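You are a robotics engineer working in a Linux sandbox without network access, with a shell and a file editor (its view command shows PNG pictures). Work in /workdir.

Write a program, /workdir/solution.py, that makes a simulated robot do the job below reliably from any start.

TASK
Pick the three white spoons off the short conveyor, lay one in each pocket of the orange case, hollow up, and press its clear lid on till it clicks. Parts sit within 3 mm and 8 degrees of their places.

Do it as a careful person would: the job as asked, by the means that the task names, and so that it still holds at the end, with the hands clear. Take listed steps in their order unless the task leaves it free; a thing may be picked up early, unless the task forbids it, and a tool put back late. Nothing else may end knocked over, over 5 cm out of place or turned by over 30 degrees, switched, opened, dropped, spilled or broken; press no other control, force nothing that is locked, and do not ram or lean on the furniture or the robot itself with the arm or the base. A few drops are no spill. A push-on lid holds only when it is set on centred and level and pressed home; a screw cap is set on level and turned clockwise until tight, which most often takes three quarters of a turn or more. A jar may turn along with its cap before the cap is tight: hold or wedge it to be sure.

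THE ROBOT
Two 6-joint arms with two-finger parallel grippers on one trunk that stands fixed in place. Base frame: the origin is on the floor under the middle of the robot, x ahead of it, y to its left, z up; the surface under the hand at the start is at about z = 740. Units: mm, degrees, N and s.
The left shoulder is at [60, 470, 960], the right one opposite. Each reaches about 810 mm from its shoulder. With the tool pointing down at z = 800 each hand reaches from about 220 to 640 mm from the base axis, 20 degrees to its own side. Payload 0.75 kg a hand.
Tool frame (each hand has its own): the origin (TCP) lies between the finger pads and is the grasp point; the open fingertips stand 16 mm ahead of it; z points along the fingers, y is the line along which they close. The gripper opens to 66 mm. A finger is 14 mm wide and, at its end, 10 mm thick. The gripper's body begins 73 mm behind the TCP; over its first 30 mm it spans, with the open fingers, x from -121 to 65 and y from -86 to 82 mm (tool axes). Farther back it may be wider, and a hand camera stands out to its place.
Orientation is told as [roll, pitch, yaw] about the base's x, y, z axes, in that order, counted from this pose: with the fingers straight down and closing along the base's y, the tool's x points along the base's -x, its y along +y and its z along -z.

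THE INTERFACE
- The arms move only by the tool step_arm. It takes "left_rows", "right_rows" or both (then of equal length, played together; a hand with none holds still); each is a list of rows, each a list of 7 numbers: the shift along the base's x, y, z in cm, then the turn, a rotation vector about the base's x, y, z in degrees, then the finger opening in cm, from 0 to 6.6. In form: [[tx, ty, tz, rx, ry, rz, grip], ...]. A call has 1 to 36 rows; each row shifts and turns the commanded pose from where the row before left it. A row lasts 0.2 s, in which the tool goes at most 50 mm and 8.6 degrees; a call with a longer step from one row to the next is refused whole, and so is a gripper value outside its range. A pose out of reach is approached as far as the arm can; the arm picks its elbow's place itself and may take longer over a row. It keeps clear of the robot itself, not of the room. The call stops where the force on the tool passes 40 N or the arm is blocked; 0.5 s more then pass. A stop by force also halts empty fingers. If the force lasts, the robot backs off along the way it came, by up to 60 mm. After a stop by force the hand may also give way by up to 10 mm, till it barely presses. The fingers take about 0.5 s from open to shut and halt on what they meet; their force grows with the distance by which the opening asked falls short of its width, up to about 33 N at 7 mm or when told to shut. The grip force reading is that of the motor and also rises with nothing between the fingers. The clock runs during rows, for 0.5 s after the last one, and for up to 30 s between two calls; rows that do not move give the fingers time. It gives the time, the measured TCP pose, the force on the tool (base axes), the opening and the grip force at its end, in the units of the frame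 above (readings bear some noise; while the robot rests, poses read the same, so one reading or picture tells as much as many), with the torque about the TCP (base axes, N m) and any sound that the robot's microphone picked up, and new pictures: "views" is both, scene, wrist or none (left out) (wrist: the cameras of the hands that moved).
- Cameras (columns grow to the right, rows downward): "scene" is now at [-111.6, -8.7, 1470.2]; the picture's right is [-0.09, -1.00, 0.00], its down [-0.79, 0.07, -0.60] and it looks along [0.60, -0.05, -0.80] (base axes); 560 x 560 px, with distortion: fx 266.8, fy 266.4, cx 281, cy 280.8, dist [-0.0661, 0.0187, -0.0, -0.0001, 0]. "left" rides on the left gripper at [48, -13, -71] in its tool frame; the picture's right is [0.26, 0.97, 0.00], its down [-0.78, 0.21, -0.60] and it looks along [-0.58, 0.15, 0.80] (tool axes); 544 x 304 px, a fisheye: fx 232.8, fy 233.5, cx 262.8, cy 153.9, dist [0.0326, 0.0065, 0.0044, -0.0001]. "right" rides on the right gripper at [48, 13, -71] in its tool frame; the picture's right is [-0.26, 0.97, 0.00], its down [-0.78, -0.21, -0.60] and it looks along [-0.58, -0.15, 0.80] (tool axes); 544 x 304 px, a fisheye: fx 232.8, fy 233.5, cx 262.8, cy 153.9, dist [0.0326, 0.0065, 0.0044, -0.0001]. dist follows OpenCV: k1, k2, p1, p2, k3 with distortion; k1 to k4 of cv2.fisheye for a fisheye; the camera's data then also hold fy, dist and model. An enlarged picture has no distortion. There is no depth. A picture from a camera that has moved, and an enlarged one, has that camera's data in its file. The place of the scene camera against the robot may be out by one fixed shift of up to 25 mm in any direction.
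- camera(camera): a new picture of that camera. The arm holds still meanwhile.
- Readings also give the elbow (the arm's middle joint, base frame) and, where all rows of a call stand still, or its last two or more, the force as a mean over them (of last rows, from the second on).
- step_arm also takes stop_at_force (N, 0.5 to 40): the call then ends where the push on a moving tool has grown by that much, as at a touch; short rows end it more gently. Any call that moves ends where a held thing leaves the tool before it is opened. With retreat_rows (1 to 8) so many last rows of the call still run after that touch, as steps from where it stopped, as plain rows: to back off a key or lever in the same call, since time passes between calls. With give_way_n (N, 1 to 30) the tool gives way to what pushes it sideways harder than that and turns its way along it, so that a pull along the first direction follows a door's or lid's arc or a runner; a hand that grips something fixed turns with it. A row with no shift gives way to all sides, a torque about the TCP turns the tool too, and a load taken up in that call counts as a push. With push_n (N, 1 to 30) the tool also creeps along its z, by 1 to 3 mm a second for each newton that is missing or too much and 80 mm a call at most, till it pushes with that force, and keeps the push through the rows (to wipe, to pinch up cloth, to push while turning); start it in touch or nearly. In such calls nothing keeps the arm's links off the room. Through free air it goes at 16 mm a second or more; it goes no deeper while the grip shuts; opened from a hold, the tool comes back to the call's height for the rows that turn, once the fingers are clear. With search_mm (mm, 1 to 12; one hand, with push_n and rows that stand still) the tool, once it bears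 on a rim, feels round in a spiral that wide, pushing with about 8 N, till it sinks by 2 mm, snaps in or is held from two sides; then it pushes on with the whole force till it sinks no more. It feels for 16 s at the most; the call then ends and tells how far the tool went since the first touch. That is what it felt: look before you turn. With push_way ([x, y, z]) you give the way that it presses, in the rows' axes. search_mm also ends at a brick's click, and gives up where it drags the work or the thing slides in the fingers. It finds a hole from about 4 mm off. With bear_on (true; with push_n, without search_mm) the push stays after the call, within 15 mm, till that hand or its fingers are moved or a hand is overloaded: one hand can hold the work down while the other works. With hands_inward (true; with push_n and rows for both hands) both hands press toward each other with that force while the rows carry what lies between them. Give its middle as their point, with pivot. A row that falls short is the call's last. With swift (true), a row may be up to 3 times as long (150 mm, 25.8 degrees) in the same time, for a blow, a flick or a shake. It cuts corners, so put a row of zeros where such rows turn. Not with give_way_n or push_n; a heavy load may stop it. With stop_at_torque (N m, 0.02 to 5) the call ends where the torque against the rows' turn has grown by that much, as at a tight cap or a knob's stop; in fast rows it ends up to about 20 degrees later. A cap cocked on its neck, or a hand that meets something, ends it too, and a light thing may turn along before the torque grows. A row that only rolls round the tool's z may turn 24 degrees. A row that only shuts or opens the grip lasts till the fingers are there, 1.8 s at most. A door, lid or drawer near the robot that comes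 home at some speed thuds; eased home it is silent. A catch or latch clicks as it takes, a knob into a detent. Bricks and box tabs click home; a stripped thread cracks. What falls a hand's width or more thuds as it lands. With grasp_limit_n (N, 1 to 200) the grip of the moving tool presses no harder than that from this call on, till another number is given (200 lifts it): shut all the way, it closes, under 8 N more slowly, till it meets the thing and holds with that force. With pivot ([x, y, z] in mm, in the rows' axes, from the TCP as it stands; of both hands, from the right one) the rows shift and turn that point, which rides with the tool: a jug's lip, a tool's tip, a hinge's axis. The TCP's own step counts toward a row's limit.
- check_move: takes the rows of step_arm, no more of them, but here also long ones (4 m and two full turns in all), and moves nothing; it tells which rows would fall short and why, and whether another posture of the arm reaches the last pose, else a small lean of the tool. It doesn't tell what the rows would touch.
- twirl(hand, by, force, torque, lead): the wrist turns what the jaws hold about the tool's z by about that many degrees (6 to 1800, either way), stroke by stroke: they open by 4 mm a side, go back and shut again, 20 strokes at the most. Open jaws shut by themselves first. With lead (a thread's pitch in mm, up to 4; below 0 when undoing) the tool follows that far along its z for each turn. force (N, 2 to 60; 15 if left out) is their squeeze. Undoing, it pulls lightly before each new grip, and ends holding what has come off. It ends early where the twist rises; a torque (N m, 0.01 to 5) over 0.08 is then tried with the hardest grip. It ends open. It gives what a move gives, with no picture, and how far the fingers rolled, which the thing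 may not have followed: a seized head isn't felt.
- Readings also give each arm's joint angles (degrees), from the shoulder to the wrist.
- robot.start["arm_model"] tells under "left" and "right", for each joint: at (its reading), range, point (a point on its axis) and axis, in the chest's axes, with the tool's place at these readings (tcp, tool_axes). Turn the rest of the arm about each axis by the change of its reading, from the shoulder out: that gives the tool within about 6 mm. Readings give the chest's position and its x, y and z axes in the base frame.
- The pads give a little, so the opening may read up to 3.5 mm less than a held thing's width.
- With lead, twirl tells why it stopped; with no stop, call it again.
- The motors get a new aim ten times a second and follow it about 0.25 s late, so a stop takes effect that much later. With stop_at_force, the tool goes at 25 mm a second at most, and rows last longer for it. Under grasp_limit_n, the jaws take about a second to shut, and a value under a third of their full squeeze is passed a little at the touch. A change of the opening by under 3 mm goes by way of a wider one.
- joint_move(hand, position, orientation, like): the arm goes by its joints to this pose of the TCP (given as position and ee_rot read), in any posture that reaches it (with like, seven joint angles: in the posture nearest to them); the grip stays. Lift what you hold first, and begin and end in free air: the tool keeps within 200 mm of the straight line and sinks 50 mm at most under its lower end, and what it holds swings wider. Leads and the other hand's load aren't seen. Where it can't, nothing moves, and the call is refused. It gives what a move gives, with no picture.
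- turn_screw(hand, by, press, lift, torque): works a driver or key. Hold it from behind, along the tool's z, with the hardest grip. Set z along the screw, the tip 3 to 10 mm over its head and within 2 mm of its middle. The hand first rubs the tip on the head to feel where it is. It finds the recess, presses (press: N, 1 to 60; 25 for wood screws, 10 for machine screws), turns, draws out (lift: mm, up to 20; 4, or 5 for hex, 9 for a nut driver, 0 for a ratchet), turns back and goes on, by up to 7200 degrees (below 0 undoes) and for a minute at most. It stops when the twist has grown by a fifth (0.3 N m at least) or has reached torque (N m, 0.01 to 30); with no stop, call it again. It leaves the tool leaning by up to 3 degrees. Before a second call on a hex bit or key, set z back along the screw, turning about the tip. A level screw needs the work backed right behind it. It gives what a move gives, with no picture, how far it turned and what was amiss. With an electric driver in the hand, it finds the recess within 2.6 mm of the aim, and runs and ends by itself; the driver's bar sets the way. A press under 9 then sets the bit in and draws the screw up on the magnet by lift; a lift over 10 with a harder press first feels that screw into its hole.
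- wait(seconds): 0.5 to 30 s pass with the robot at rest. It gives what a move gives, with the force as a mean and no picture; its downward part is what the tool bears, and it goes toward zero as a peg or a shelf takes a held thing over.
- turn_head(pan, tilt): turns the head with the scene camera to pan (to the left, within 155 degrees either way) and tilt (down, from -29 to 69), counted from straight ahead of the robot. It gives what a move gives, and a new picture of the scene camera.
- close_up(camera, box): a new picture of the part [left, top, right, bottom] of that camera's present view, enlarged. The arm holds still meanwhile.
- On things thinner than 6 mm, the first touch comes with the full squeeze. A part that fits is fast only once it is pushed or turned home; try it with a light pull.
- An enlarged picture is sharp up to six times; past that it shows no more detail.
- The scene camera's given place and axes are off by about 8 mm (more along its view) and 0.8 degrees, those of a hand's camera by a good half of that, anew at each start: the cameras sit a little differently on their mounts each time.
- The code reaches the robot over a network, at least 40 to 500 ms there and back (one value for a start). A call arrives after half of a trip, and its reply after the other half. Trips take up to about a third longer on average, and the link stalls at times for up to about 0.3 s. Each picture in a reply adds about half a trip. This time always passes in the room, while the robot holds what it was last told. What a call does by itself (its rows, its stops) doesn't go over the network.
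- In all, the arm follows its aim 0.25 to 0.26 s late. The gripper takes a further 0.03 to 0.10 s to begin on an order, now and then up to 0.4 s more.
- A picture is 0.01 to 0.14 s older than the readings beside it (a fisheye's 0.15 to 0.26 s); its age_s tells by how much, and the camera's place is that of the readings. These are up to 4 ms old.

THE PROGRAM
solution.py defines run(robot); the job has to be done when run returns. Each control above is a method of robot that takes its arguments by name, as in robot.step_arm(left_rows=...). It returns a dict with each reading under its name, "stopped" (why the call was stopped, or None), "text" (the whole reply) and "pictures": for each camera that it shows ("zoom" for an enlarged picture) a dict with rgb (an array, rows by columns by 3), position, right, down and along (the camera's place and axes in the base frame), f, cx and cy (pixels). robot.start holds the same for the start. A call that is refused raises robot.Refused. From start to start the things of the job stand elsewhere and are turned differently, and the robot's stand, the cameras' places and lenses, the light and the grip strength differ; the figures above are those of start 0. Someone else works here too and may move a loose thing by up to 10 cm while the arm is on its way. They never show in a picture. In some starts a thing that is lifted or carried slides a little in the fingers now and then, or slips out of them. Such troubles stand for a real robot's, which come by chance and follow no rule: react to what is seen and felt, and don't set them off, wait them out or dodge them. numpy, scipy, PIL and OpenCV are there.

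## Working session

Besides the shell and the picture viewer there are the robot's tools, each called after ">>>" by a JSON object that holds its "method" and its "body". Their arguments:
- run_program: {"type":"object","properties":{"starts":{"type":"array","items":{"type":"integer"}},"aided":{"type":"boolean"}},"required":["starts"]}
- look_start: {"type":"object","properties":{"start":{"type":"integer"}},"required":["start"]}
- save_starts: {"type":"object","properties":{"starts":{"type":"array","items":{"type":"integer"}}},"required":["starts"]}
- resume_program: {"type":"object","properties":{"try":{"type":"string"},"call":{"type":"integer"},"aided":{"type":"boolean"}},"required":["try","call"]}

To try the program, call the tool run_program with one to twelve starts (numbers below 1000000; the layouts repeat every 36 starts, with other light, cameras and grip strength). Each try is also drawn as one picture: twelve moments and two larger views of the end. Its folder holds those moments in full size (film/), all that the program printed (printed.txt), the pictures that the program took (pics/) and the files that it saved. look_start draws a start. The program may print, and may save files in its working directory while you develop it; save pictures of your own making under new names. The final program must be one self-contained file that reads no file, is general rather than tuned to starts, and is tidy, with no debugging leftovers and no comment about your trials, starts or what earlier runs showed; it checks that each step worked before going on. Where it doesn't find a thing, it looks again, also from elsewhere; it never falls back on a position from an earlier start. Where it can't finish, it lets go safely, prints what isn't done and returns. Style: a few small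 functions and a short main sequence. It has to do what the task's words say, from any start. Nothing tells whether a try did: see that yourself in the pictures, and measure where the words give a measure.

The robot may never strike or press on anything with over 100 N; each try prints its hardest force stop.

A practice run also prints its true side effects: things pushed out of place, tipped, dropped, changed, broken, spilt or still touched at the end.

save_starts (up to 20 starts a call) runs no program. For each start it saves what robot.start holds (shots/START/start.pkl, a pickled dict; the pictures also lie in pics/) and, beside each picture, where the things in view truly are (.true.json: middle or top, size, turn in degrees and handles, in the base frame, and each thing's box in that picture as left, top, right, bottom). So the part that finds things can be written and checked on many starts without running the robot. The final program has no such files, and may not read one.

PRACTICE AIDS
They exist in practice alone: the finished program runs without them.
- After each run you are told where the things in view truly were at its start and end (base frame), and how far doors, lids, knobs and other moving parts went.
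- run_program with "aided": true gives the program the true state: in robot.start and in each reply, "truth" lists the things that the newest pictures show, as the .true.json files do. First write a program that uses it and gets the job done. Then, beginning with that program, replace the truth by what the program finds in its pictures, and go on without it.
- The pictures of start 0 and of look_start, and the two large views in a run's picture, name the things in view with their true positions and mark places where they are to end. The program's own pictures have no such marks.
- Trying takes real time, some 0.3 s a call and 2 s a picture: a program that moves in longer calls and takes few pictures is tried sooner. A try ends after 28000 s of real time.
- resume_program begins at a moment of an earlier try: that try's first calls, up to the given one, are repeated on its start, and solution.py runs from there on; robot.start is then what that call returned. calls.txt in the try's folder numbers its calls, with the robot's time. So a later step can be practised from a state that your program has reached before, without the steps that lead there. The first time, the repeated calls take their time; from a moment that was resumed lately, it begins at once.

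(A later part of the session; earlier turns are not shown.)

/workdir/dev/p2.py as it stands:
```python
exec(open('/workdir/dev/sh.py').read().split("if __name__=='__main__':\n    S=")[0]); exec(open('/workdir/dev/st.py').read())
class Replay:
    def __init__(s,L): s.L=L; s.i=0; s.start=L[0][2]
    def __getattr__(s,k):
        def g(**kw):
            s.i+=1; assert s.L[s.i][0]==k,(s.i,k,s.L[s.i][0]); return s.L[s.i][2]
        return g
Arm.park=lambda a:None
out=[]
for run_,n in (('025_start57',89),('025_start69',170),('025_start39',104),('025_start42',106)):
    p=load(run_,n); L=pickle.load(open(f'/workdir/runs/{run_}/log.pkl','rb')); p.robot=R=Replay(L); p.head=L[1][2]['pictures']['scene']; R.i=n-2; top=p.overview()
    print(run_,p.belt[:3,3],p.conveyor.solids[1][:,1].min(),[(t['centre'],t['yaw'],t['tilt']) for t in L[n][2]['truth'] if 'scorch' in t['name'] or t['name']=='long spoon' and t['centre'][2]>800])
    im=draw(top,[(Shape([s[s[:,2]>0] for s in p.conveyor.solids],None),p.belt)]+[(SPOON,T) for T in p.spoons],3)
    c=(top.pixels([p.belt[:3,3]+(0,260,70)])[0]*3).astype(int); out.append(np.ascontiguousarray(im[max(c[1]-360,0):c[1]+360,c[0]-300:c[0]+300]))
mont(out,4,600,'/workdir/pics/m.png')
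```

```bash
cd /workdir && cut -c1-230 runs/056*79*/dbg.txt
```

```text
calibrated 39 [array([-1.4, -0.1,  0.1,  1.7,  0.3, -0. ]), array([-0.3, -0.1, -0.2,  1.3, -1.5, -0.3])] [array([ 9.5, -0.8, -4.7,  0.1,  0.1, -0.2]), array([ 3.2, -0.6, -2.1, -0.1,  0.4,  0.2])]
survey 42 97.7 case (392.1 -78.2 740.0 y100.1 r0.1 p0.0) lid (353.3 -321.7 739.9 y77.2 r-0.0 p-0.0) [(509, -102, 810, -46), (502, 73, 811, -169), (506, -196, 810, -68)] set() tilts []
    44 spoon case (392.1 -78.8 739.1 y100.1 r0.1 p0.0) d [-0.  -0.5 -0.9 -0. ] 0.63 true [385.0, -81.0, 750.0] y100.0 t0
      settle 49 4 [-0.2  0.2  0.5 -0.1  0.1 -0. ] [-0.6, -0.8, -1.4]
    slid 51 right (396.0 -108.5 771.7 y-169.9 r0.0 p0.1) [-42.7  -7.6   0. ] 0.0
survey 56 142.6 case (368.3 -82.9 740.1 y89.9 r-0.2 p-0.0) lid (353.3 -321.7 739.9 y77.2 r-0.0 p-0.0) [(509, -102, 810, -46), (503, 73, 810, -169), (506, -196, 810, -68)] set() tilts []
plan 56 spoon right cost -0.2 from (506.2 -195.6 809.5 y-68.0 r0.0 p0.0) lean 10 roll 0 to (368.1 -142.9 754.1 y179.9 r0.0 p-0.2) 0
    58 long spoon (506.7 -198.7 811.3 y-69.5 r0.0 p0.0) d [ 0.5 -3.1  1.7 -1.5] 0.92 true [500.0, -201.0, 814.0] y-70.0 t0
    60 long spoon (506.7 -198.6 811.2 y-69.7 r-1.0 p-0.8) d [ 0.   0.  -0.  -0.2] 0.92 true [500.0, -201.0, 814.0] y-70.0 t0
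      settle 61 1 [-0.5  0.6  0.4  0.3  0.1 -0.1] [1.4, 0.3, 2.3]
    gripped 62 33.0 7.3
    66 held long spoon [-1.3  0.5 -1.2 -0.1  0.4  4.3] 0.90 true [363.0, -147.0, 811.0] y175.0 t4
    66 spoon case (367.2 -83.8 739.3 y89.7 r-0.2 p-0.0) d [-1.  -1.  -0.8 -0.1] 0.65 true [360.0, -85.0, 750.0] y89.0 t0
    68 held long spoon [ 0.2  0.1 -0.4 -0.2  0.7  0.2] 0.92 true [359.0, -145.0, 784.0] y180.0 t2
    68 spoon case (367.0 -83.9 739.3 y89.7 r-0.2 p-0.0) d [-0.2 -0.1  0.  -0.1] 0.66 true [360.0, -85.0, 750.0] y89.0 t0
      settle 71 3 [ 0.1  0.5  1.   0.3  0.  -0.2] [1.1, 3.7, -4.5]
      settle 72 1 [ 0.4 -0.   0.3  0.4 -0.2  0.2] [1.2, 1.4, 2.3]
    75 spoon case (366.7 -83.5 739.4 y89.6 r-0.2 p-0.0) d [-0.3  0.3  0.1 -0.1] 0.73 true [360.0, -85.0, 750.0] y89.0 t0
    75 long spoon (366.1 -144.0 753.8 y-179.4 r-1.2 p-0.9) d [-0.1 -0.5  0.4  1. ] 0.89 true [360.0, -146.0, 758.0] y-180.0 t0
survey 81 208.8 case (368.2 -82.9 740.1 y89.9 r-0.2 p0.0) lid (353.3 -321.7 739.9 y77.4 r-0.0 p-0.0) [(509, -102, 810, -46), (502, 73, 810, -169)] {0} tilts []
plan 81 spoon left cost 0.3 from (502.5 72.8 809.9 y-169.1 r0.0 p-0.0) lean 10 roll 0 to (368.3 -22.9 754.1 y179.9 r-0.0 p-0.2) 1
    84 long spoon (504.6 76.7 809.7 y-168.8 r0.0 p-0.0) d [ 2.1  3.9 -0.2  0.3] 0.90 true [500.0, 72.0, 814.0] y-169.0 t0
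    86 long spoon (504.8 76.6 809.4 y-168.8 r0.5 p-0.7) d [ 0.3 -0.1 -0.4  0. ] 0.90 true [500.0, 72.0, 814.0] y-169.0 t0
      settle 88 2 [ 0.2  0.4 -0.1  0.1 -0.1  0.3] [9.3, -9.7, -3.4]
    gripped 89 33.0 7.9
    92 held long spoon [-0.6  0.1  0.4  0.1 -0.1  0.7] 0.85 true [366.0, -28.0, 844.0] y179.0 t1
    92 spoon case (367.3 -82.5 739.7 y89.4 r-0.2 p0.0) d [-0.9  0.4 -0.4 -0.5] 0.79 true [360.0, -85.0, 750.0] y89.0 t0
    94 held long spoon [ 0.1 -0.  -0.2 -0.2  0.4 -0.1] 0.93 true [359.0, -20.0, 786.0] y179.0 t1
    94 spoon case (366.4 -83.1 738.7 y89.3 r-0.2 p0.0) d [-0.9 -0.6 -1.  -0.1] 0.84 true [360.0, -85.0, 750.0] y89.0 t0
      settle 96 2 [ 0.7  0.1  0.6  0.3 -0.1  0.3] [-4.6, 10.2, 0.9]
      settle 98 2 [-1.  -0.2 -0.4 -0.1 -0.1 -0. ] [1.7, -2.4, 1.3]
    101 spoon case (366.7 -83.4 739.9 y89.5 r-0.2 p0.0) d [ 0.3 -0.3  1.2  0.1] 0.76 true [360.0, -85.0, 750.0] y89.0 t0
    101 long spoon (365.5 -23.4 754.2 y179.4 r0.2 p-1.1) d [-1.7  0.   0.3 -0. ] 0.91 true [359.0, -25.0, 758.0] y179.0 t0
survey 107 267.8 case (368.2 -82.9 740.1 y89.8 r-0.2 p-0.0) lid (353.3 -321.7 739.9 y77.3 r-0.0 p-0.0) [(509, -102, 810, -46)] {0, 2} tilts []
plan 107 spoon right cost 0.5 from (509.3 -101.6 809.9 y-46.2 r0.0 p0.0) lean 10 roll 0 to (368.1 -82.9 754.1 y179.8 r0.0 p-0.2) 0
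    109 long spoon (511.9 -103.4 811.0 y-47.1 r0.0 p0.0) d [ 2.6 -1.7  1.1 -0.9] 0.80 true [505.0, -105.0, 814.0] y-47.0 t0
    111 long spoon (511.7 -103.5 811.1 y-47.0 r1.6 p1.9) d [-0.2 -0.1  0.1  0.1] 0.77 true [505.0, -105.0, 814.0] y-47.0 t0
      settle 116 5 [-1.2 -0.4 -0.  -0.3  0.4 -0.2] [-9.3, -8.8, -0.5]
    gripped 117 32.8 7.3
  # 119 307.9 stopped in row 18 (right hand): the held thing left the tool; the commanded pose is now th 
Starting the step again: stopped in row 18 (right hand): the held thing left the tool; the commanded pose is now the measured one
survey 124 314.1 case (368.2 -82.9 740.0 y89.8 r-0.1 p-0.0) lid (353.3 -321.7 739.9 y77.4 r-0.0 p-0.0) [(396, -109, 757, -166)] {0, 2} true [386.0, -111.0, 765.0] y-165.0 t0 tilts [((356.0, -148.0, 759.0), 3)]
plan 124 spoon right cost 0.2 from (395.7 -108.8 756.9 y-165.6 r0.0 p-0.0) lean 10 roll 0 to (368.2 -82.9 754.0 y179.8 r0.0 p-0.1) 0
    126 long spoon (393.3 -108.1 757.9 y-164.1 r0.0 p-0.0) d [-2.3  0.7  1.   1.5] 0.70 true [386.0, -111.0, 765.0] y-165.0 t0
    128 long spoon (392.8 -109.3 760.4 y-164.8 r1.7 p0.5) d [-0.5 -1.2  2.5 -0.6] 0.81 true [386.0, -111.0, 765.0] y-165.0 t0
      settle 133 5 [-0.6  0.8 -0.9  0.1 -0.   0.4] [7.2, 7.4, -3.9]
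    gripped 134 32.9 7.9
    137 held long spoon [-1.5 -0.1 -1.1  0.  -3.8  0.2] 0.82 true [367.0, -84.0, 843.0] y179.0 t1
    137 spoon case (367.3 -83.3 739.3 y89.5 r-0.2 p-0.0) d [-0.9 -0.4 -0.8 -0.3] 0.60 true [361.0, -85.0, 750.0] y89.0 t0
    139 held long spoon [ 0.4 -0.   0.4  0.3  3.3  0.5] 0.76 true [357.0, -84.0, 783.0] y179.0 t4
    139 spoon case (366.9 -84.0 738.2 y89.5 r-0.2 p-0.0) d [-0.3 -0.7 -1.1 -0. ] 0.56 true [361.0, -85.0, 750.0] y89.0 t0
      settle 143 4 [-0.4 -0.1 -0.4 -0.2  0.   0.1] [-5.2, -8.1, 2.2]
      settle 144 1 [-0.3  0.3  0.9 -0.2  0.2  0.1] [-2.5, -3.1, 1.3]
    147 spoon case (367.2 -83.6 738.5 y89.5 r-0.2 p-0.0) d [0.2 0.4 0.3 0. ] 0.52 true [361.0, -85.0, 750.0] y89.0 t0
    147 long spoon (364.8 -84.4 753.4 y179.5 r2.0 p-0.5) d [-2.3 -0.8  0.8 -0. ] 0.78 true [358.0, -86.0, 758.0] y179.0 t0
Starting the step again: the spoon has not gone down into its pocket
survey 152 374.7 case (368.3 -82.6 740.1 y89.9 r-0.1 p-0.1) lid (353.3 -321.7 739.9 y77.3 r-0.0 p-0.0) [(363, -83, 757, 179)] {0, 2} true [358.0, -86.0, 758.0] y179.0 t0 tilts [((356.0, -148.0, 759.0), 3)]
plan 152 spoon right cost 0.1 from (363.1 -83.3 756.9 y179.0 r0.0 p0.0) lean -10 roll 0 to (368.3 -82.6 754.1 y179.9 r0.1 p-0.1) 0
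    154 long spoon (363.4 -83.5 756.5 y179.5 r0.0 p0.0) d [ 0.3 -0.2 -0.4  0.5] 0.79 true [358.0, -86.0, 758.0] y179.0 t0
    156 long spoon (364.2 -83.6 755.2 y179.3 r-0.2 p1.2) d [ 0.8 -0.1 -1.3 -0.2] 0.83 true [358.0, -86.0, 758.0] y179.0 t0
      settle 158 2 [-0.  -0.5 -0.5  0.  -0.1  0.3] [-0.2, 1.6, 2.0]
    gripped 159 33.1 7.0
    162 held long spoon [-0.8  0.3 -0.9 -0.3  0.7 -0.7] 0.84 true [363.0, -84.0, 803.0] y-179.0 t0
    162 spoon case (367.6 -83.5 739.1 y89.7 r-0.1 p-0.1) d [-0.7 -0.9 -1.  -0.2] 0.81 true [361.0, -86.0, 750.0] y90.0 t0
    164 held long spoon [ 0.   0.1  0.   0.1 -0.  -0.2] 0.81 true [364.0, -84.0, 787.0] y180.0 t1
    164 spoon case (367.8 -83.7 738.9 y89.7 r-0.2 p-0.1) d [ 0.2 -0.2 -0.2 -0. ] 0.74 true [361.0, -86.0, 750.0] y90.0 t0
      settle 170 6 [ 0.5 -0.6 -0.2 -0.2  0.   0. ] [-2.1, -4.6, 1.7]
      settle 172 2 [ 0.5  0.2  0.2  0.4 -0.3 -0.2] [1.6, 1.4, 1.7]
    175 spoon case (367.2 -83.5 739.0 y89.7 r-0.2 p-0.1) d [-0.6  0.2  0.2  0.1] 0.71 true [361.0, -86.0, 750.0] y90.0 t0
    175 long spoon (368.3 -83.5 755.6 y-179.8 r2.1 p-7.8) d [ 1.1 -0.   2.6  0.3] 0.80 true [362.0, -85.0, 760.0] y180.0 t8
Starting the step again: the spoon has not gone down into its pocket
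survey 180 429.4 case (368.3 -83.0 740.1 y89.9 r-0.2 p-0.0) lid (353.3 -321.7 739.9 y77.3 r-0.0 p-0.0) [(368, -83, 757, 179)] {0, 2} true [362.0, -85.0, 760.0] y180.0 t8 tilts [((356.0, -148.0, 759.0), 2), ((362.0, -85.0, 760.0), 
plan 180 spoon right cost 0.2 from (368.0 -82.9 756.9 y179.4 r0.0 p0.0) lean 20 roll 0 to (368.2 -83.0 754.1 y179.9 r0.0 p-0.2) 0
    182 long spoon (368.4 -83.1 757.0 y-179.4 r0.0 p-0.0) d [ 0.4 -0.2  0.1  1.1] 0.72 true [362.0, -85.0, 760.0] y180.0 t8
    184 long spoon (368.7 -83.4 756.8 y179.8 r-0.1 p-8.4) d [ 0.3 -0.4 -0.3 -0.8] 0.71 true [362.0, -85.0, 760.0] y180.0 t8
      settle 186 2 [ 0.1  0.4  0.   0.1 -0.  -0.2] [-3.5, -6.3, 2.4]
    gripped 187 33.0 7.2
    190 held long spoon [-2.5  0.   1.3 -0.   7.8 -0.2] 0.82 true [363.0, -84.0, 805.0] y179.0 t9
    190 spoon case (367.0 -83.4 739.0 y89.6 r-0.2 p-0.0) d [-1.2 -0.4 -1.1 -0.4] 0.82 true [361.0, -86.0, 750.0] y90.0 t0
    192 held long spoon [ 0.2  0.1 -0.8 -0.   1.8  0.3] 0.92 true [358.0, -86.0, 781.0] y180.0 t1
    192 spoon case (366.9 -83.5 738.9 y89.6 r-0.2 p-0.0) d [-0.1 -0.1 -0.1 -0. ] 0.68 true [361.0, -86.0, 750.0] y90.0 t0
      settle 194 2 [ 0.   0.2 -0.4  0.   0.3  0. ] [-4.9, -6.3, 1.5]
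      settle 196 2 [ 0.6 -0.7  0.5  0.   0.  -0.2] [0.6, -0.1, 1.9]
    199 spoon case (366.8 -83.2 738.9 y89.5 r-0.2 p-0.0) d [-0.2  0.3  0.  -0. ] 0.72 true [361.0, -86.0, 750.0] y90.0 t0
    199 long spoon (367.0 -83.4 753.4 y179.8 r-1.4 p-0.2) d [ 0.2 -0.2  0.5  0.3] 0.91 true [361.0, -86.0, 758.0] y179.0 t0
survey 205 485.0 case (368.2 -83.0 740.1 y89.9 r-0.2 p-0.0) lid (353.3 -321.7 739.9 y77.4 r-0.0 p-0.0) [] {0, 1, 2} tilts [((356.0, -148.0, 759.0), 2)]
plan 205 lid right cost 0.0 from (353.3 -321.7 739.9 y77.4 r-0.0 p-0.0) lean -0 roll 0 to (368.2 -83.0 755.1 y89.9 r-0.2 p-0.0) 0
    207 case lid (349.9 -324.4 740.4 y76.2 r0.0 p0.0) d [-3.4 -2.7  0.5 -1.2] 0.84 true [343.0, -326.0, 757.0] y75.0 t0
    209 case lid (350.2 -323.7 738.5 y75.4 r-0.3 p-0.0) d [ 0.4  0.8 -2.  -0.8] 0.89 true [343.0, -326.0, 757.0] y75.0 t0
      settle 214 5 [-2.   1.6 -0.9 -0.   0.2  0.3] [-4.0, -2.7, 6.1]
    gripped 217 15.1 27.4
    222 held case lid [-0.3 -0.2  4.5 -0.   0.  -0. ] 0.90 true [365.0, -85.0, 885.0] y90.0 t0
    222 spoon case (367.5 -83.3 735.9 y89.5 r-0.2 p-0.0) d [-0.7 -0.3 -4.2 -0.4] 0.44 true [361.0, -86.0, 750.0] y90.0 t0
    224 held case lid [-0.2 -0.1  0.2 -0.   0.  -0. ] 0.90 true [360.0, -90.0, 833.0] y89.0 t0
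    224 spoon case (366.7 -83.4 735.7 y89.5 r-0.2 p-0.0) d [-0.9 -0.1 -0.2 -0. ] 0.38 true [361.0, -86.0, 750.0] y90.0 t0
      settle 226 2 [-0.4 -0.6 -0.5 -0.2  0.3  0.2] [-5.8, -5.2, 1.2]
      settle 227 1 [0.8 0.3 0.3 0.  0.1 0. ] [0.0, 1.0, 2.5]
    hooked 230 [-1. -1.] [-7.   7.1  1.7  0.2  0.4  0.1] [-1.0, -3.1, 5.1] true [353.0, -80.0, 751.0] y89.0 t0 lid [ 0.  0. 22.] 0.0 t1
  # 231 538.3  snap
    pressed 232 True [[-1.0, -3.1, 5.1], [-3.4, -5.3, 18.7]] [-3.6, -5.2, -1.3] true [352.0, -80.0, 751.0] y89.0 t0 lid [ 1.  0. 20.] 0.0 t0
survey 238 548.9 case (359.4 -78.2 739.7 y89.8 r0.3 p-0.0) lid (359.9 -78.0 754.7 y90.7 r0.3 p-0.0) [] {0, 1, 2} tilts [((348.0, -142.0, 758.0), 3)]
Done: the three white spoons are in the case and its lid has clicked on.
```

```bash
cd /workdir && cat dev/sv.py dev/off.py; ls runs | wc -l; ls runs/*/log.pkl | wc -l; du -sh runs; df -h . | tail -1
```

```text
"""sv.py RUNPREFIX[:n,n..] ...: replay surveys with the present code, print what differs from the truth"""
exec(open('/workdir/dev/p2.py').read().split("out=[]")[0])
import glob
def redo(run_,n,L):
    p=load(run_,n); p.robot=R=Replay(L); p.head=L[1][2]['pictures']['scene']
    R.i=n-(3 if p.case is not None and not p.closed else 2); p.failures=[]
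    p.survey(); return p
if __name__=='__main__':
  N=0
  for a in sys.argv[1:]:
    pre,*only=a.split(':')
    for d in sorted(glob.glob(f'/workdir/runs/{pre}*/states.pkl')):
        run_=d.split('/')[-2]; L=pickle.load(open(f'/workdir/runs/{run_}/log.pkl','rb')); last=None
        if L[1][0]!='turn_head': continue
        for n in (map(int,only[0].split(',')) if only else pickle.load(open(d,'rb'))):
            tr={(t['name'],*t['centre']):t for x in L[n-2:n+1] for t in x[2].get('truth',[]) if t['name'] in('long spoon','spoon case','case lid')}
            if set(tr)==last and not only: continue
            last=set(tr)
            try: p=redo(run_,n,L)
            except AssertionError as e: print(run_,n,'calls differ'); continue
            N+=1; o=[]
            if p.case is None: print(run_,n,'NO CASE'); continue
            c=[t for t in tr.values() if t['name']=='spoon case'][0]; off=p.case[:2,3]-c['centre'][:2]
            if norm(off)>12 or abs((yaw_of(p.case)-c['yaw']+180)%360-180)%(176 if p.closed else 999)>4: o.append(f'case off {off} {yaw_of(p.case):.0f} {c["yaw"]}')
            if p.lid is None: o.append('NO LID')
            if not p.closed:
                found=[(T,any(T is u for u in p.upturned)) for T in p.spoons]+[(p.case@POCKETS[k],False) for k in p.filled]
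                for t in tr.values():
                    if t['name']!='long spoon': continue
                    e=[norm(T[:3,3]-(*off,-4)-t['centre']) for T,_ in found]; k=int(np.argmin(e)) if e else 0
                    if not e or e[k]>25: o.append(f"MISSED {t['centre']} y{t['yaw']} t{t['tilt']}"); continue
                    T,up=found.pop(k); dy=(yaw_of(T)-t['yaw']+180)%360-180
                    if e[k]>14 or abs(dy)>8 or up!=(t['tilt']>90): o.append(f"off {e[k]:.0f} {dy:.0f} up={up} {t['centre']} t{t['tilt']}")
                o+=[f'PHANTOM {T[:3,3].round()} {up}' for T,up in found]
            if o or only: print(run_,n,*o,flush=True)
  print(N,'surveys')
"""offline place from a saved survey"""
import pickle
exec(''.join(open(f'/workdir/dev/{k}.py').read() for k in ['geo','see','arm','world','job']))
np.set_printoptions(suppress=True,precision=1,linewidth=200)
def load(run,n):
    v,arms=pickle.loads(pickle.load(open(f'/workdir/runs/{run}/states.pkl','rb'))[n]); p=Workplace.__new__(Workplace); vars(p).update(v)
    p.conveyor=Shape(p.conveyor,None); p.arms=[]
    for d in arms: a=Arm.__new__(Arm); vars(a).update(d); p.arms.append(a)
    return p
def _f(T): return f"({T[0,3]:.1f} {T[1,3]:.1f} {T[2,3]:.1f} y{yaw_of(T):.1f} p{np.degrees(np.arcsin(T[2,0])):.1f})"
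179
106
8.5G	runs
/dev/vda        252G   11G   71G  14% /
```

```bash
cd /workdir && cut -c1-260 runs/056*104*/dbg.txt
```

```text
calibrated 40 [array([ 0.7, -0.4,  0.4, -1.3,  0.2,  2.6]), array([ 0.2, -0.3,  0.3, -0.5,  0.5,  2.6])] [array([ 3.6,  1.5,  2.9, -0.2,  0.3, -0.2]), array([-7.2, -0. ,  3.9,  0.1,  0.4, -0.4])]
survey 43 106.7 case (348.3 167.7 740.0 y-73.0 r0.0 p0.0) lid (324.8 -139.1 740.0 y77.8 r-0.0 p-0.0) [(498, 242, 810, 107), (492, -13, 810, -82), (498, 70, 810, 163)] set() tilts []
    45 spoon case (348.1 167.8 739.7 y-72.8 r0.0 p0.0) d [-0.2  0.1 -0.3  0.2] 0.94 true [352.0, 167.0, 750.0] y-73.0 t0
      settle 49 3 [ 0.9 -1.1  5.7 -0.4 -0.4  0.1] [-1.8, 0.6, 2.7]
Starting the step again: something holds the fingers up
survey 55 161.2 case (341.6 109.1 740.1 y-71.0 r0.1 p0.0) lid (324.8 -139.1 740.0 y77.8 r-0.0 p-0.0) [(498, 242, 810, 107), (492, -13, 810, -82), (498, 70, 810, 163)] set() tilts []
    57 spoon case (341.4 108.9 739.6 y-70.8 r0.1 p0.0) d [-0.1 -0.2 -0.5  0.2] 0.93 true [345.0, 108.0, 750.0] y-71.0 t0
      settle 61 3 [ 0.2  0.7 -0.6  0.2 -0.1  0. ] [-1.1, 1.3, -2.4]
    slid 63 left (350.2 80.2 773.2 y19.2 r0.0 p10.1) [-19.9  -6.9  -0. ] 0.0
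survey 68 213.4 case (335.4 106.4 740.1 y-73.8 r0.1 p0.1) lid (324.8 -139.2 740.0 y77.9 r-0.0 p-0.0) [(498, 242, 810, 107), (492, -13, 810, -82), (498, 70, 810, 163)] set() tilts []
plan 68 spoon left cost -0.2 from (497.7 242.0 809.8 y107.2 r0.0 p0.0) lean -0 roll 0 to (318.6 164.0 754.1 y16.2 r-0.1 p0.1) 0
    70 long spoon (498.0 241.0 810.9 y105.8 r0.0 p0.0) d [ 0.3 -1.   1.  -1.5] 0.89 true [501.0, 242.0, 814.0] y106.0 t0
    72 long spoon (497.9 241.0 810.9 y105.8 r0.8 p-0.4) d [-0.1 -0.  -0.   0. ] 0.92 true [501.0, 242.0, 814.0] y106.0 t0
      settle 75 3 [-0.4  0.3 -0.1 -0.   0.3 -0. ] [-2.0, 0.3, -2.0]
    gripped 76 32.9 8.5
    79 held long spoon [-3.3 -0.2  1.3  0.8 -1.7  3.8] 0.52 true [325.0, 165.0, 808.0] y12.0 t13
    79 spoon case (335.4 105.8 738.9 y-73.5 r0.1 p0.1) d [-0.1 -0.6 -1.2  0.2] 0.67 true [339.0, 105.0, 750.0] y-74.0 t0
    81 held long spoon [-0.2 -0.1  0.7  0.3 -1.3  0.7] 0.66 true [320.0, 161.0, 784.0] y16.0 t13
    81 spoon case (335.9 105.6 739.3 y-73.5 r0.1 p0.1) d [ 0.5 -0.2  0.4  0. ] 0.67 true [339.0, 105.0, 750.0] y-74.0 t0
      settle 83 2 [ 0.  -0.4 -0.7  0.3  0.1  0.1] [-5.0, 3.5, 1.9]
      settle 85 2 [ 0.7 -0.6 -0.1 -0.3 -0.2 -0.4] [2.1, -2.3, 2.5]
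    88 spoon case (335.3 105.7 739.2 y-73.5 r0.1 p0.1) d [-0.6  0.1 -0.2  0. ] 0.67 true [339.0, 105.0, 750.0] y-73.0 t0
    88 long spoon (318.7 161.2 753.6 y14.7 r3.0 p0.2) d [ 0.5 -2.   0.5 -1.8] 0.92 true [322.0, 160.0, 758.0] y15.0 t0
survey 93 271.1 case (335.3 106.3 740.1 y-73.7 r0.2 p0.1) lid (324.8 -139.2 740.0 y77.8 r-0.0 p-0.0) [(492, -13, 810, -82), (498, 70, 810, 163)] {0} tilts []
plan 93 spoon left cost 0.3 from (497.5 70.4 810.0 y162.9 r0.0 p0.0) lean 10 roll 0 to (335.3 106.3 754.1 y16.3 r-0.1 p0.2) 0
    96 long spoon (497.8 68.7 810.7 y163.2 r0.0 p0.0) d [ 0.2 -1.7  0.7  0.3] 0.74 true [502.0, 69.0, 814.0] y163.0 t0
    98 long spoon (497.7 68.8 811.0 y163.1 r2.0 p-0.3) d [-0.1  0.1  0.3 -0. ] 0.92 true [502.0, 69.0, 814.0] y163.0 t0
      settle 100 2 [ 0.3 -0.3  0.7 -0.1 -0.2  0. ] [-1.0, 0.4, 2.3]
    gripped 101 33.1 7.7
    105 held long spoon [ 0.7 -0.1 -1.2  0.1  0.  -1.1] 0.85 true [341.0, 106.0, 813.0] y18.0 t3
    105 spoon case (335.0 105.2 739.6 y-73.5 r0.2 p0.1) d [-0.3 -1.  -0.6  0.1] 0.71 true [339.0, 105.0, 750.0] y-73.0 t0
    107 held long spoon [ 0.1 -0.  -0.1 -0.1  0.1 -0.1] 0.91 true [338.0, 105.0, 786.0] y17.0 t0
    107 spoon case (335.2 105.5 739.3 y-73.5 r0.2 p0.1) d [ 0.2  0.3 -0.3  0. ] 0.71 true [339.0, 105.0, 750.0] y-73.0 t0
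      settle 108 1 [-0.6  0.1  0.  -0.2 -0.1  0.2] [0.7, -0.2, 1.6]
      settle 110 2 [-0.5  0.7 -1.6  0.1 -0.  -0.3] [-0.1, -1.6, -3.1]
    113 spoon case (335.0 105.9 738.7 y-73.5 r0.2 p0.1) d [-0.2  0.3 -0.6  0. ] 0.71 true [339.0, 105.0, 750.0] y-73.0 t0
    113 long spoon (334.6 106.6 753.3 y16.2 r-0.1 p0.1) d [-0.3  0.7  0.6 -0.3] 0.92 true [338.0, 106.0, 758.0] y16.0 t0
survey 118 342.2 case (335.2 106.3 740.2 y-73.7 r0.2 p0.1) lid (324.8 -139.2 740.0 y77.8 r-0.0 p-0.0) [(492, -13, 810, -82)] {0, 1} tilts []
plan 118 spoon left cost 1.3 from (492.1 -13.3 809.9 y-81.7 r0.0 p0.0) lean -30 roll 0 to (352.1 48.7 754.3 y16.3 r-0.1 p0.2) 0
    120 long spoon (492.0 -16.1 811.0 y-81.6 r0.0 p0.0) d [-0.2 -2.8  1.   0. ] 0.92 true [496.0, -15.0, 814.0] y-81.0 t0
    122 long spoon (492.0 -15.8 810.9 y-81.4 r-0.1 p-0.1) d [ 0.1  0.3 -0.1  0.2] 0.94 true [496.0, -15.0, 814.0] y-81.0 t0
      settle 124 2 [ 1.  -0.3  0.5 -0.  -0.1 -0.1] [2.1, -1.3, -1.8]
    gripped 125 32.7 8.1
    128 held long spoon [ 1.8 -0.3  0.7 -0.5 -0.1 -2.1] 0.92 true [355.0, 48.0, 814.0] y19.0 t3
    128 spoon case (335.8 106.3 739.6 y-73.6 r0.2 p0.1) d [ 0.6  0.  -0.6  0. ] 0.72 true [339.0, 105.0, 750.0] y-73.0 t0
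    130 held long spoon [ 0.1 -0.  -0.4  0.6  0.1 -0.8] 0.85 true [355.0, 45.0, 787.0] y17.0 t1
    130 spoon case (337.0 106.4 739.1 y-73.6 r0.2 p0.1) d [ 1.2  0.1 -0.5  0. ] 0.68 true [339.0, 105.0, 750.0] y-73.0 t0
      settle 132 2 [ 0.  -0.3 -0.3 -0.   0.  -0.1] [-4.0, 7.3, 2.6]
      settle 133 1 [ 0.6  1.1 -0.8  0.2 -0.1  0.2] [-3.3, 7.0, 2.9]
    136 spoon case (336.6 106.6 738.7 y-73.6 r0.2 p0.1) d [-0.4  0.2 -0.4 -0. ] 0.63 true [339.0, 105.0, 750.0] y-73.0 t0
    136 long spoon (354.4 50.4 754.0 y15.5 r0.1 p0.0) d [ 0.9  1.3  1.2 -0.8] 0.72 true [357.0, 49.0, 758.0] y16.0 t0
survey 141 408.2 case (335.3 106.3 740.2 y-73.6 r0.3 p0.1) lid (324.8 -139.2 740.0 y77.9 r-0.0 p-0.0) [] {0, 1, 2} tilts []
plan 141 lid right cost 2.2 from (324.8 -139.2 740.0 y77.9 r-0.0 p-0.0) lean -0 roll 0 to (312.2 -110.0 740.0 y90.0 r0.0 p0.0) None
    143 case lid (325.5 -140.7 738.4 y77.5 r0.0 p0.0) d [ 0.7 -1.5 -1.6 -0.4] 0.85 true [328.0, -142.0, 757.0] y-102.0 t0
    145 case lid (326.0 -140.6 737.8 y77.3 r-0.5 p0.0) d [ 0.5  0.1 -0.6 -0.2] 0.90 true [328.0, -142.0, 757.0] y-102.0 t0
      settle 146 1 [-0.2 -0.6 -0.1 -0.1 -0.2  0.1] [1.3, 0.8, 3.0]
    gripped 147 14.9 33.1
survey 158 457.9 case (335.3 106.3 740.2 y-73.6 r0.3 p0.1) lid (312.0 -109.0 740.0 y89.5 r-0.0 p-0.0) [] {0, 1, 2} tilts []
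plan 158 lid left cost 0.4 from (312.0 -109.0 740.0 y89.5 r-0.0 p-0.0) lean 20 roll 0 to (335.2 106.3 755.2 y106.4 r-0.3 p-0.1) 1
    160 case lid (310.8 -110.4 739.8 y90.4 r0.0 p0.0) d [-1.2 -1.4 -0.2  0.9] 0.86 true [315.0, -112.0, 757.0] y-90.0 t0
    162 case lid (310.9 -110.9 739.5 y90.2 r0.6 p0.1) d [ 0.1 -0.5 -0.3 -0.2] 0.90 true [315.0, -112.0, 757.0] y-90.0 t0
      settle 163 1 [0.  0.6 0.7 0.2 0.2 0.5] [-4.8, 9.3, 2.8]
    gripped 164 15.1 33.5
    169 held case lid [-5.  -0.2 12.1 -0.   0.   0. ] 0.90 true [328.0, 141.0, 873.0] y-74.0 t1
    169 spoon case (334.9 103.7 735.3 y-73.6 r0.3 p0.1) d [-0.3 -2.5 -4.9 -0. ] 0.60 true [339.0, 105.0, 750.0] y-73.0 t0
    171 held case lid [-0.4  0.1  0.7  0.   0.   0. ] 0.86 true [337.0, 109.0, 826.0] y-74.0 t1
    171 spoon case (334.4 104.9 736.9 y-73.5 r0.3 p0.1) d [-0.5  1.1  1.5  0.1] 0.54 true [339.0, 105.0, 750.0] y-73.0 t0
Starting the step again: the lid has slid in the fingers
survey 183 524.5 case (335.3 106.3 740.2 y-73.6 r0.3 p0.1) lid (310.8 -108.8 740.0 y90.2 r-0.0 p-0.0) [] {0, 1, 2} tilts []
plan 183 lid left cost 1.0 from (310.8 -108.8 740.0 y90.2 r-0.0 p-0.0) lean 20 roll 0 to (335.2 106.3 755.2 y106.4 r-0.3 p-0.1) 1
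    185 case lid (310.1 -110.6 740.0 y90.7 r0.0 p0.0) d [-0.7 -1.8 -0.   0.5] 0.85 true [314.0, -111.0, 757.0] y-89.0 t0
    187 case lid (309.8 -110.7 739.2 y90.5 r0.6 p0.1) d [-0.3 -0.1 -0.8 -0.2] 0.90 true [314.0, -111.0, 757.0] y-89.0 t0
      settle 188 1 [ 1.   0.6  0.7  0.1 -0.2  0. ] [-5.5, 10.5, 2.5]
    gripped 189 14.9 32.5
  # 191 560.4 stopped in row 9 (left hand): the held thing left the tool; the commanded pose is now the  
Starting the step again: stopped in row 9 (left hand): the held thing left the tool; the commanded pose is now the measured one
survey 196 568.0 case (335.3 106.4 740.1 y-73.5 r0.3 p0.1) lid (336.8 -59.8 740.0 y94.5 r0.0 p0.0) [] {0, 1, 2} tilts [((354.0, 54.0, 761.0), 35)]
plan 196 lid left cost 0.5 from (336.8 -59.8 740.0 y94.5 r0.0 p0.0) lean 20 roll 0 to (335.3 106.4 755.1 y106.5 r-0.3 p-0.1) 1
    198 case lid (329.2 -62.9 743.1 y99.1 r0.0 p0.0) d [-7.6 -3.1  3.   4.6] 0.48 true [334.0, -61.0, 767.0] y-82.0 t6
    200 case lid (329.3 -61.3 750.0 y99.1 r1.0 p0.5) d [0.1 1.7 6.9 0. ] 0.90 true [334.0, -61.0, 767.0] y-82.0 t6
      settle 204 4 [ 0.1  0.3 -0.2  0.2  0.  -0. ] [-5.5, 8.3, 2.8]
    gripped 205 15.0 33.2
    210 held case lid [ 1.  -0.2 -0.8 -0.  -0.  -0. ] 0.77 true [329.0, 142.0, 888.0] y-73.0 t6
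    210 spoon case (334.9 103.9 736.0 y-73.5 r0.3 p0.1) d [-0.4 -2.5 -4.2  0. ] 0.61 true [339.0, 105.0, 750.0] y-73.0 t0
    212 held case lid [-0.  -0.1  0.1 -0.  -0.  -0. ] 0.59 true [336.0, 109.0, 827.0] y-74.0 t7
    212 spoon case (334.7 104.9 736.7 y-73.5 r0.3 p0.1) d [-0.3  1.   0.8  0. ] 0.51 true [339.0, 105.0, 750.0] y-73.0 t0
      settle 217 5 [ 0.3 -0.8  0.6 -0.1  0.  -0.2] [-1.3, -3.5, 2.3]
      settle 219 2 [0.5 1.5 0.5 0.1 0.1 0.1] [-1.6, 1.5, 6.9]
    hooked 222 [1. 1.] [-3.3  4.3  3.3 -0.6 -0.1  0.8] [5.9, -3.2, 3.5] true [335.0, 108.0, 750.0] y-73.0 t0 lid [-1.  0. 22.] 0.0 t0
  # 223 632.5  snap
    pressed 224 True [[5.9, -3.2, 3.5], [1.1, 2.1, 20.4]] [5.2, -1.4, 5.4] true [334.0, 108.0, 750.0] y-73.0 t0 lid [ 0.  0. 21.] 0.0 t0
survey 230 646.3 case (330.5 109.2 739.8 y-72.8 r-0.2 p0.0) lid (329.2 109.6 754.8 y-72.4 r-0.2 p0.0) [] {0, 1, 2} tilts []
Done: the three white spoons are in the case and its lid has clicked on.
```

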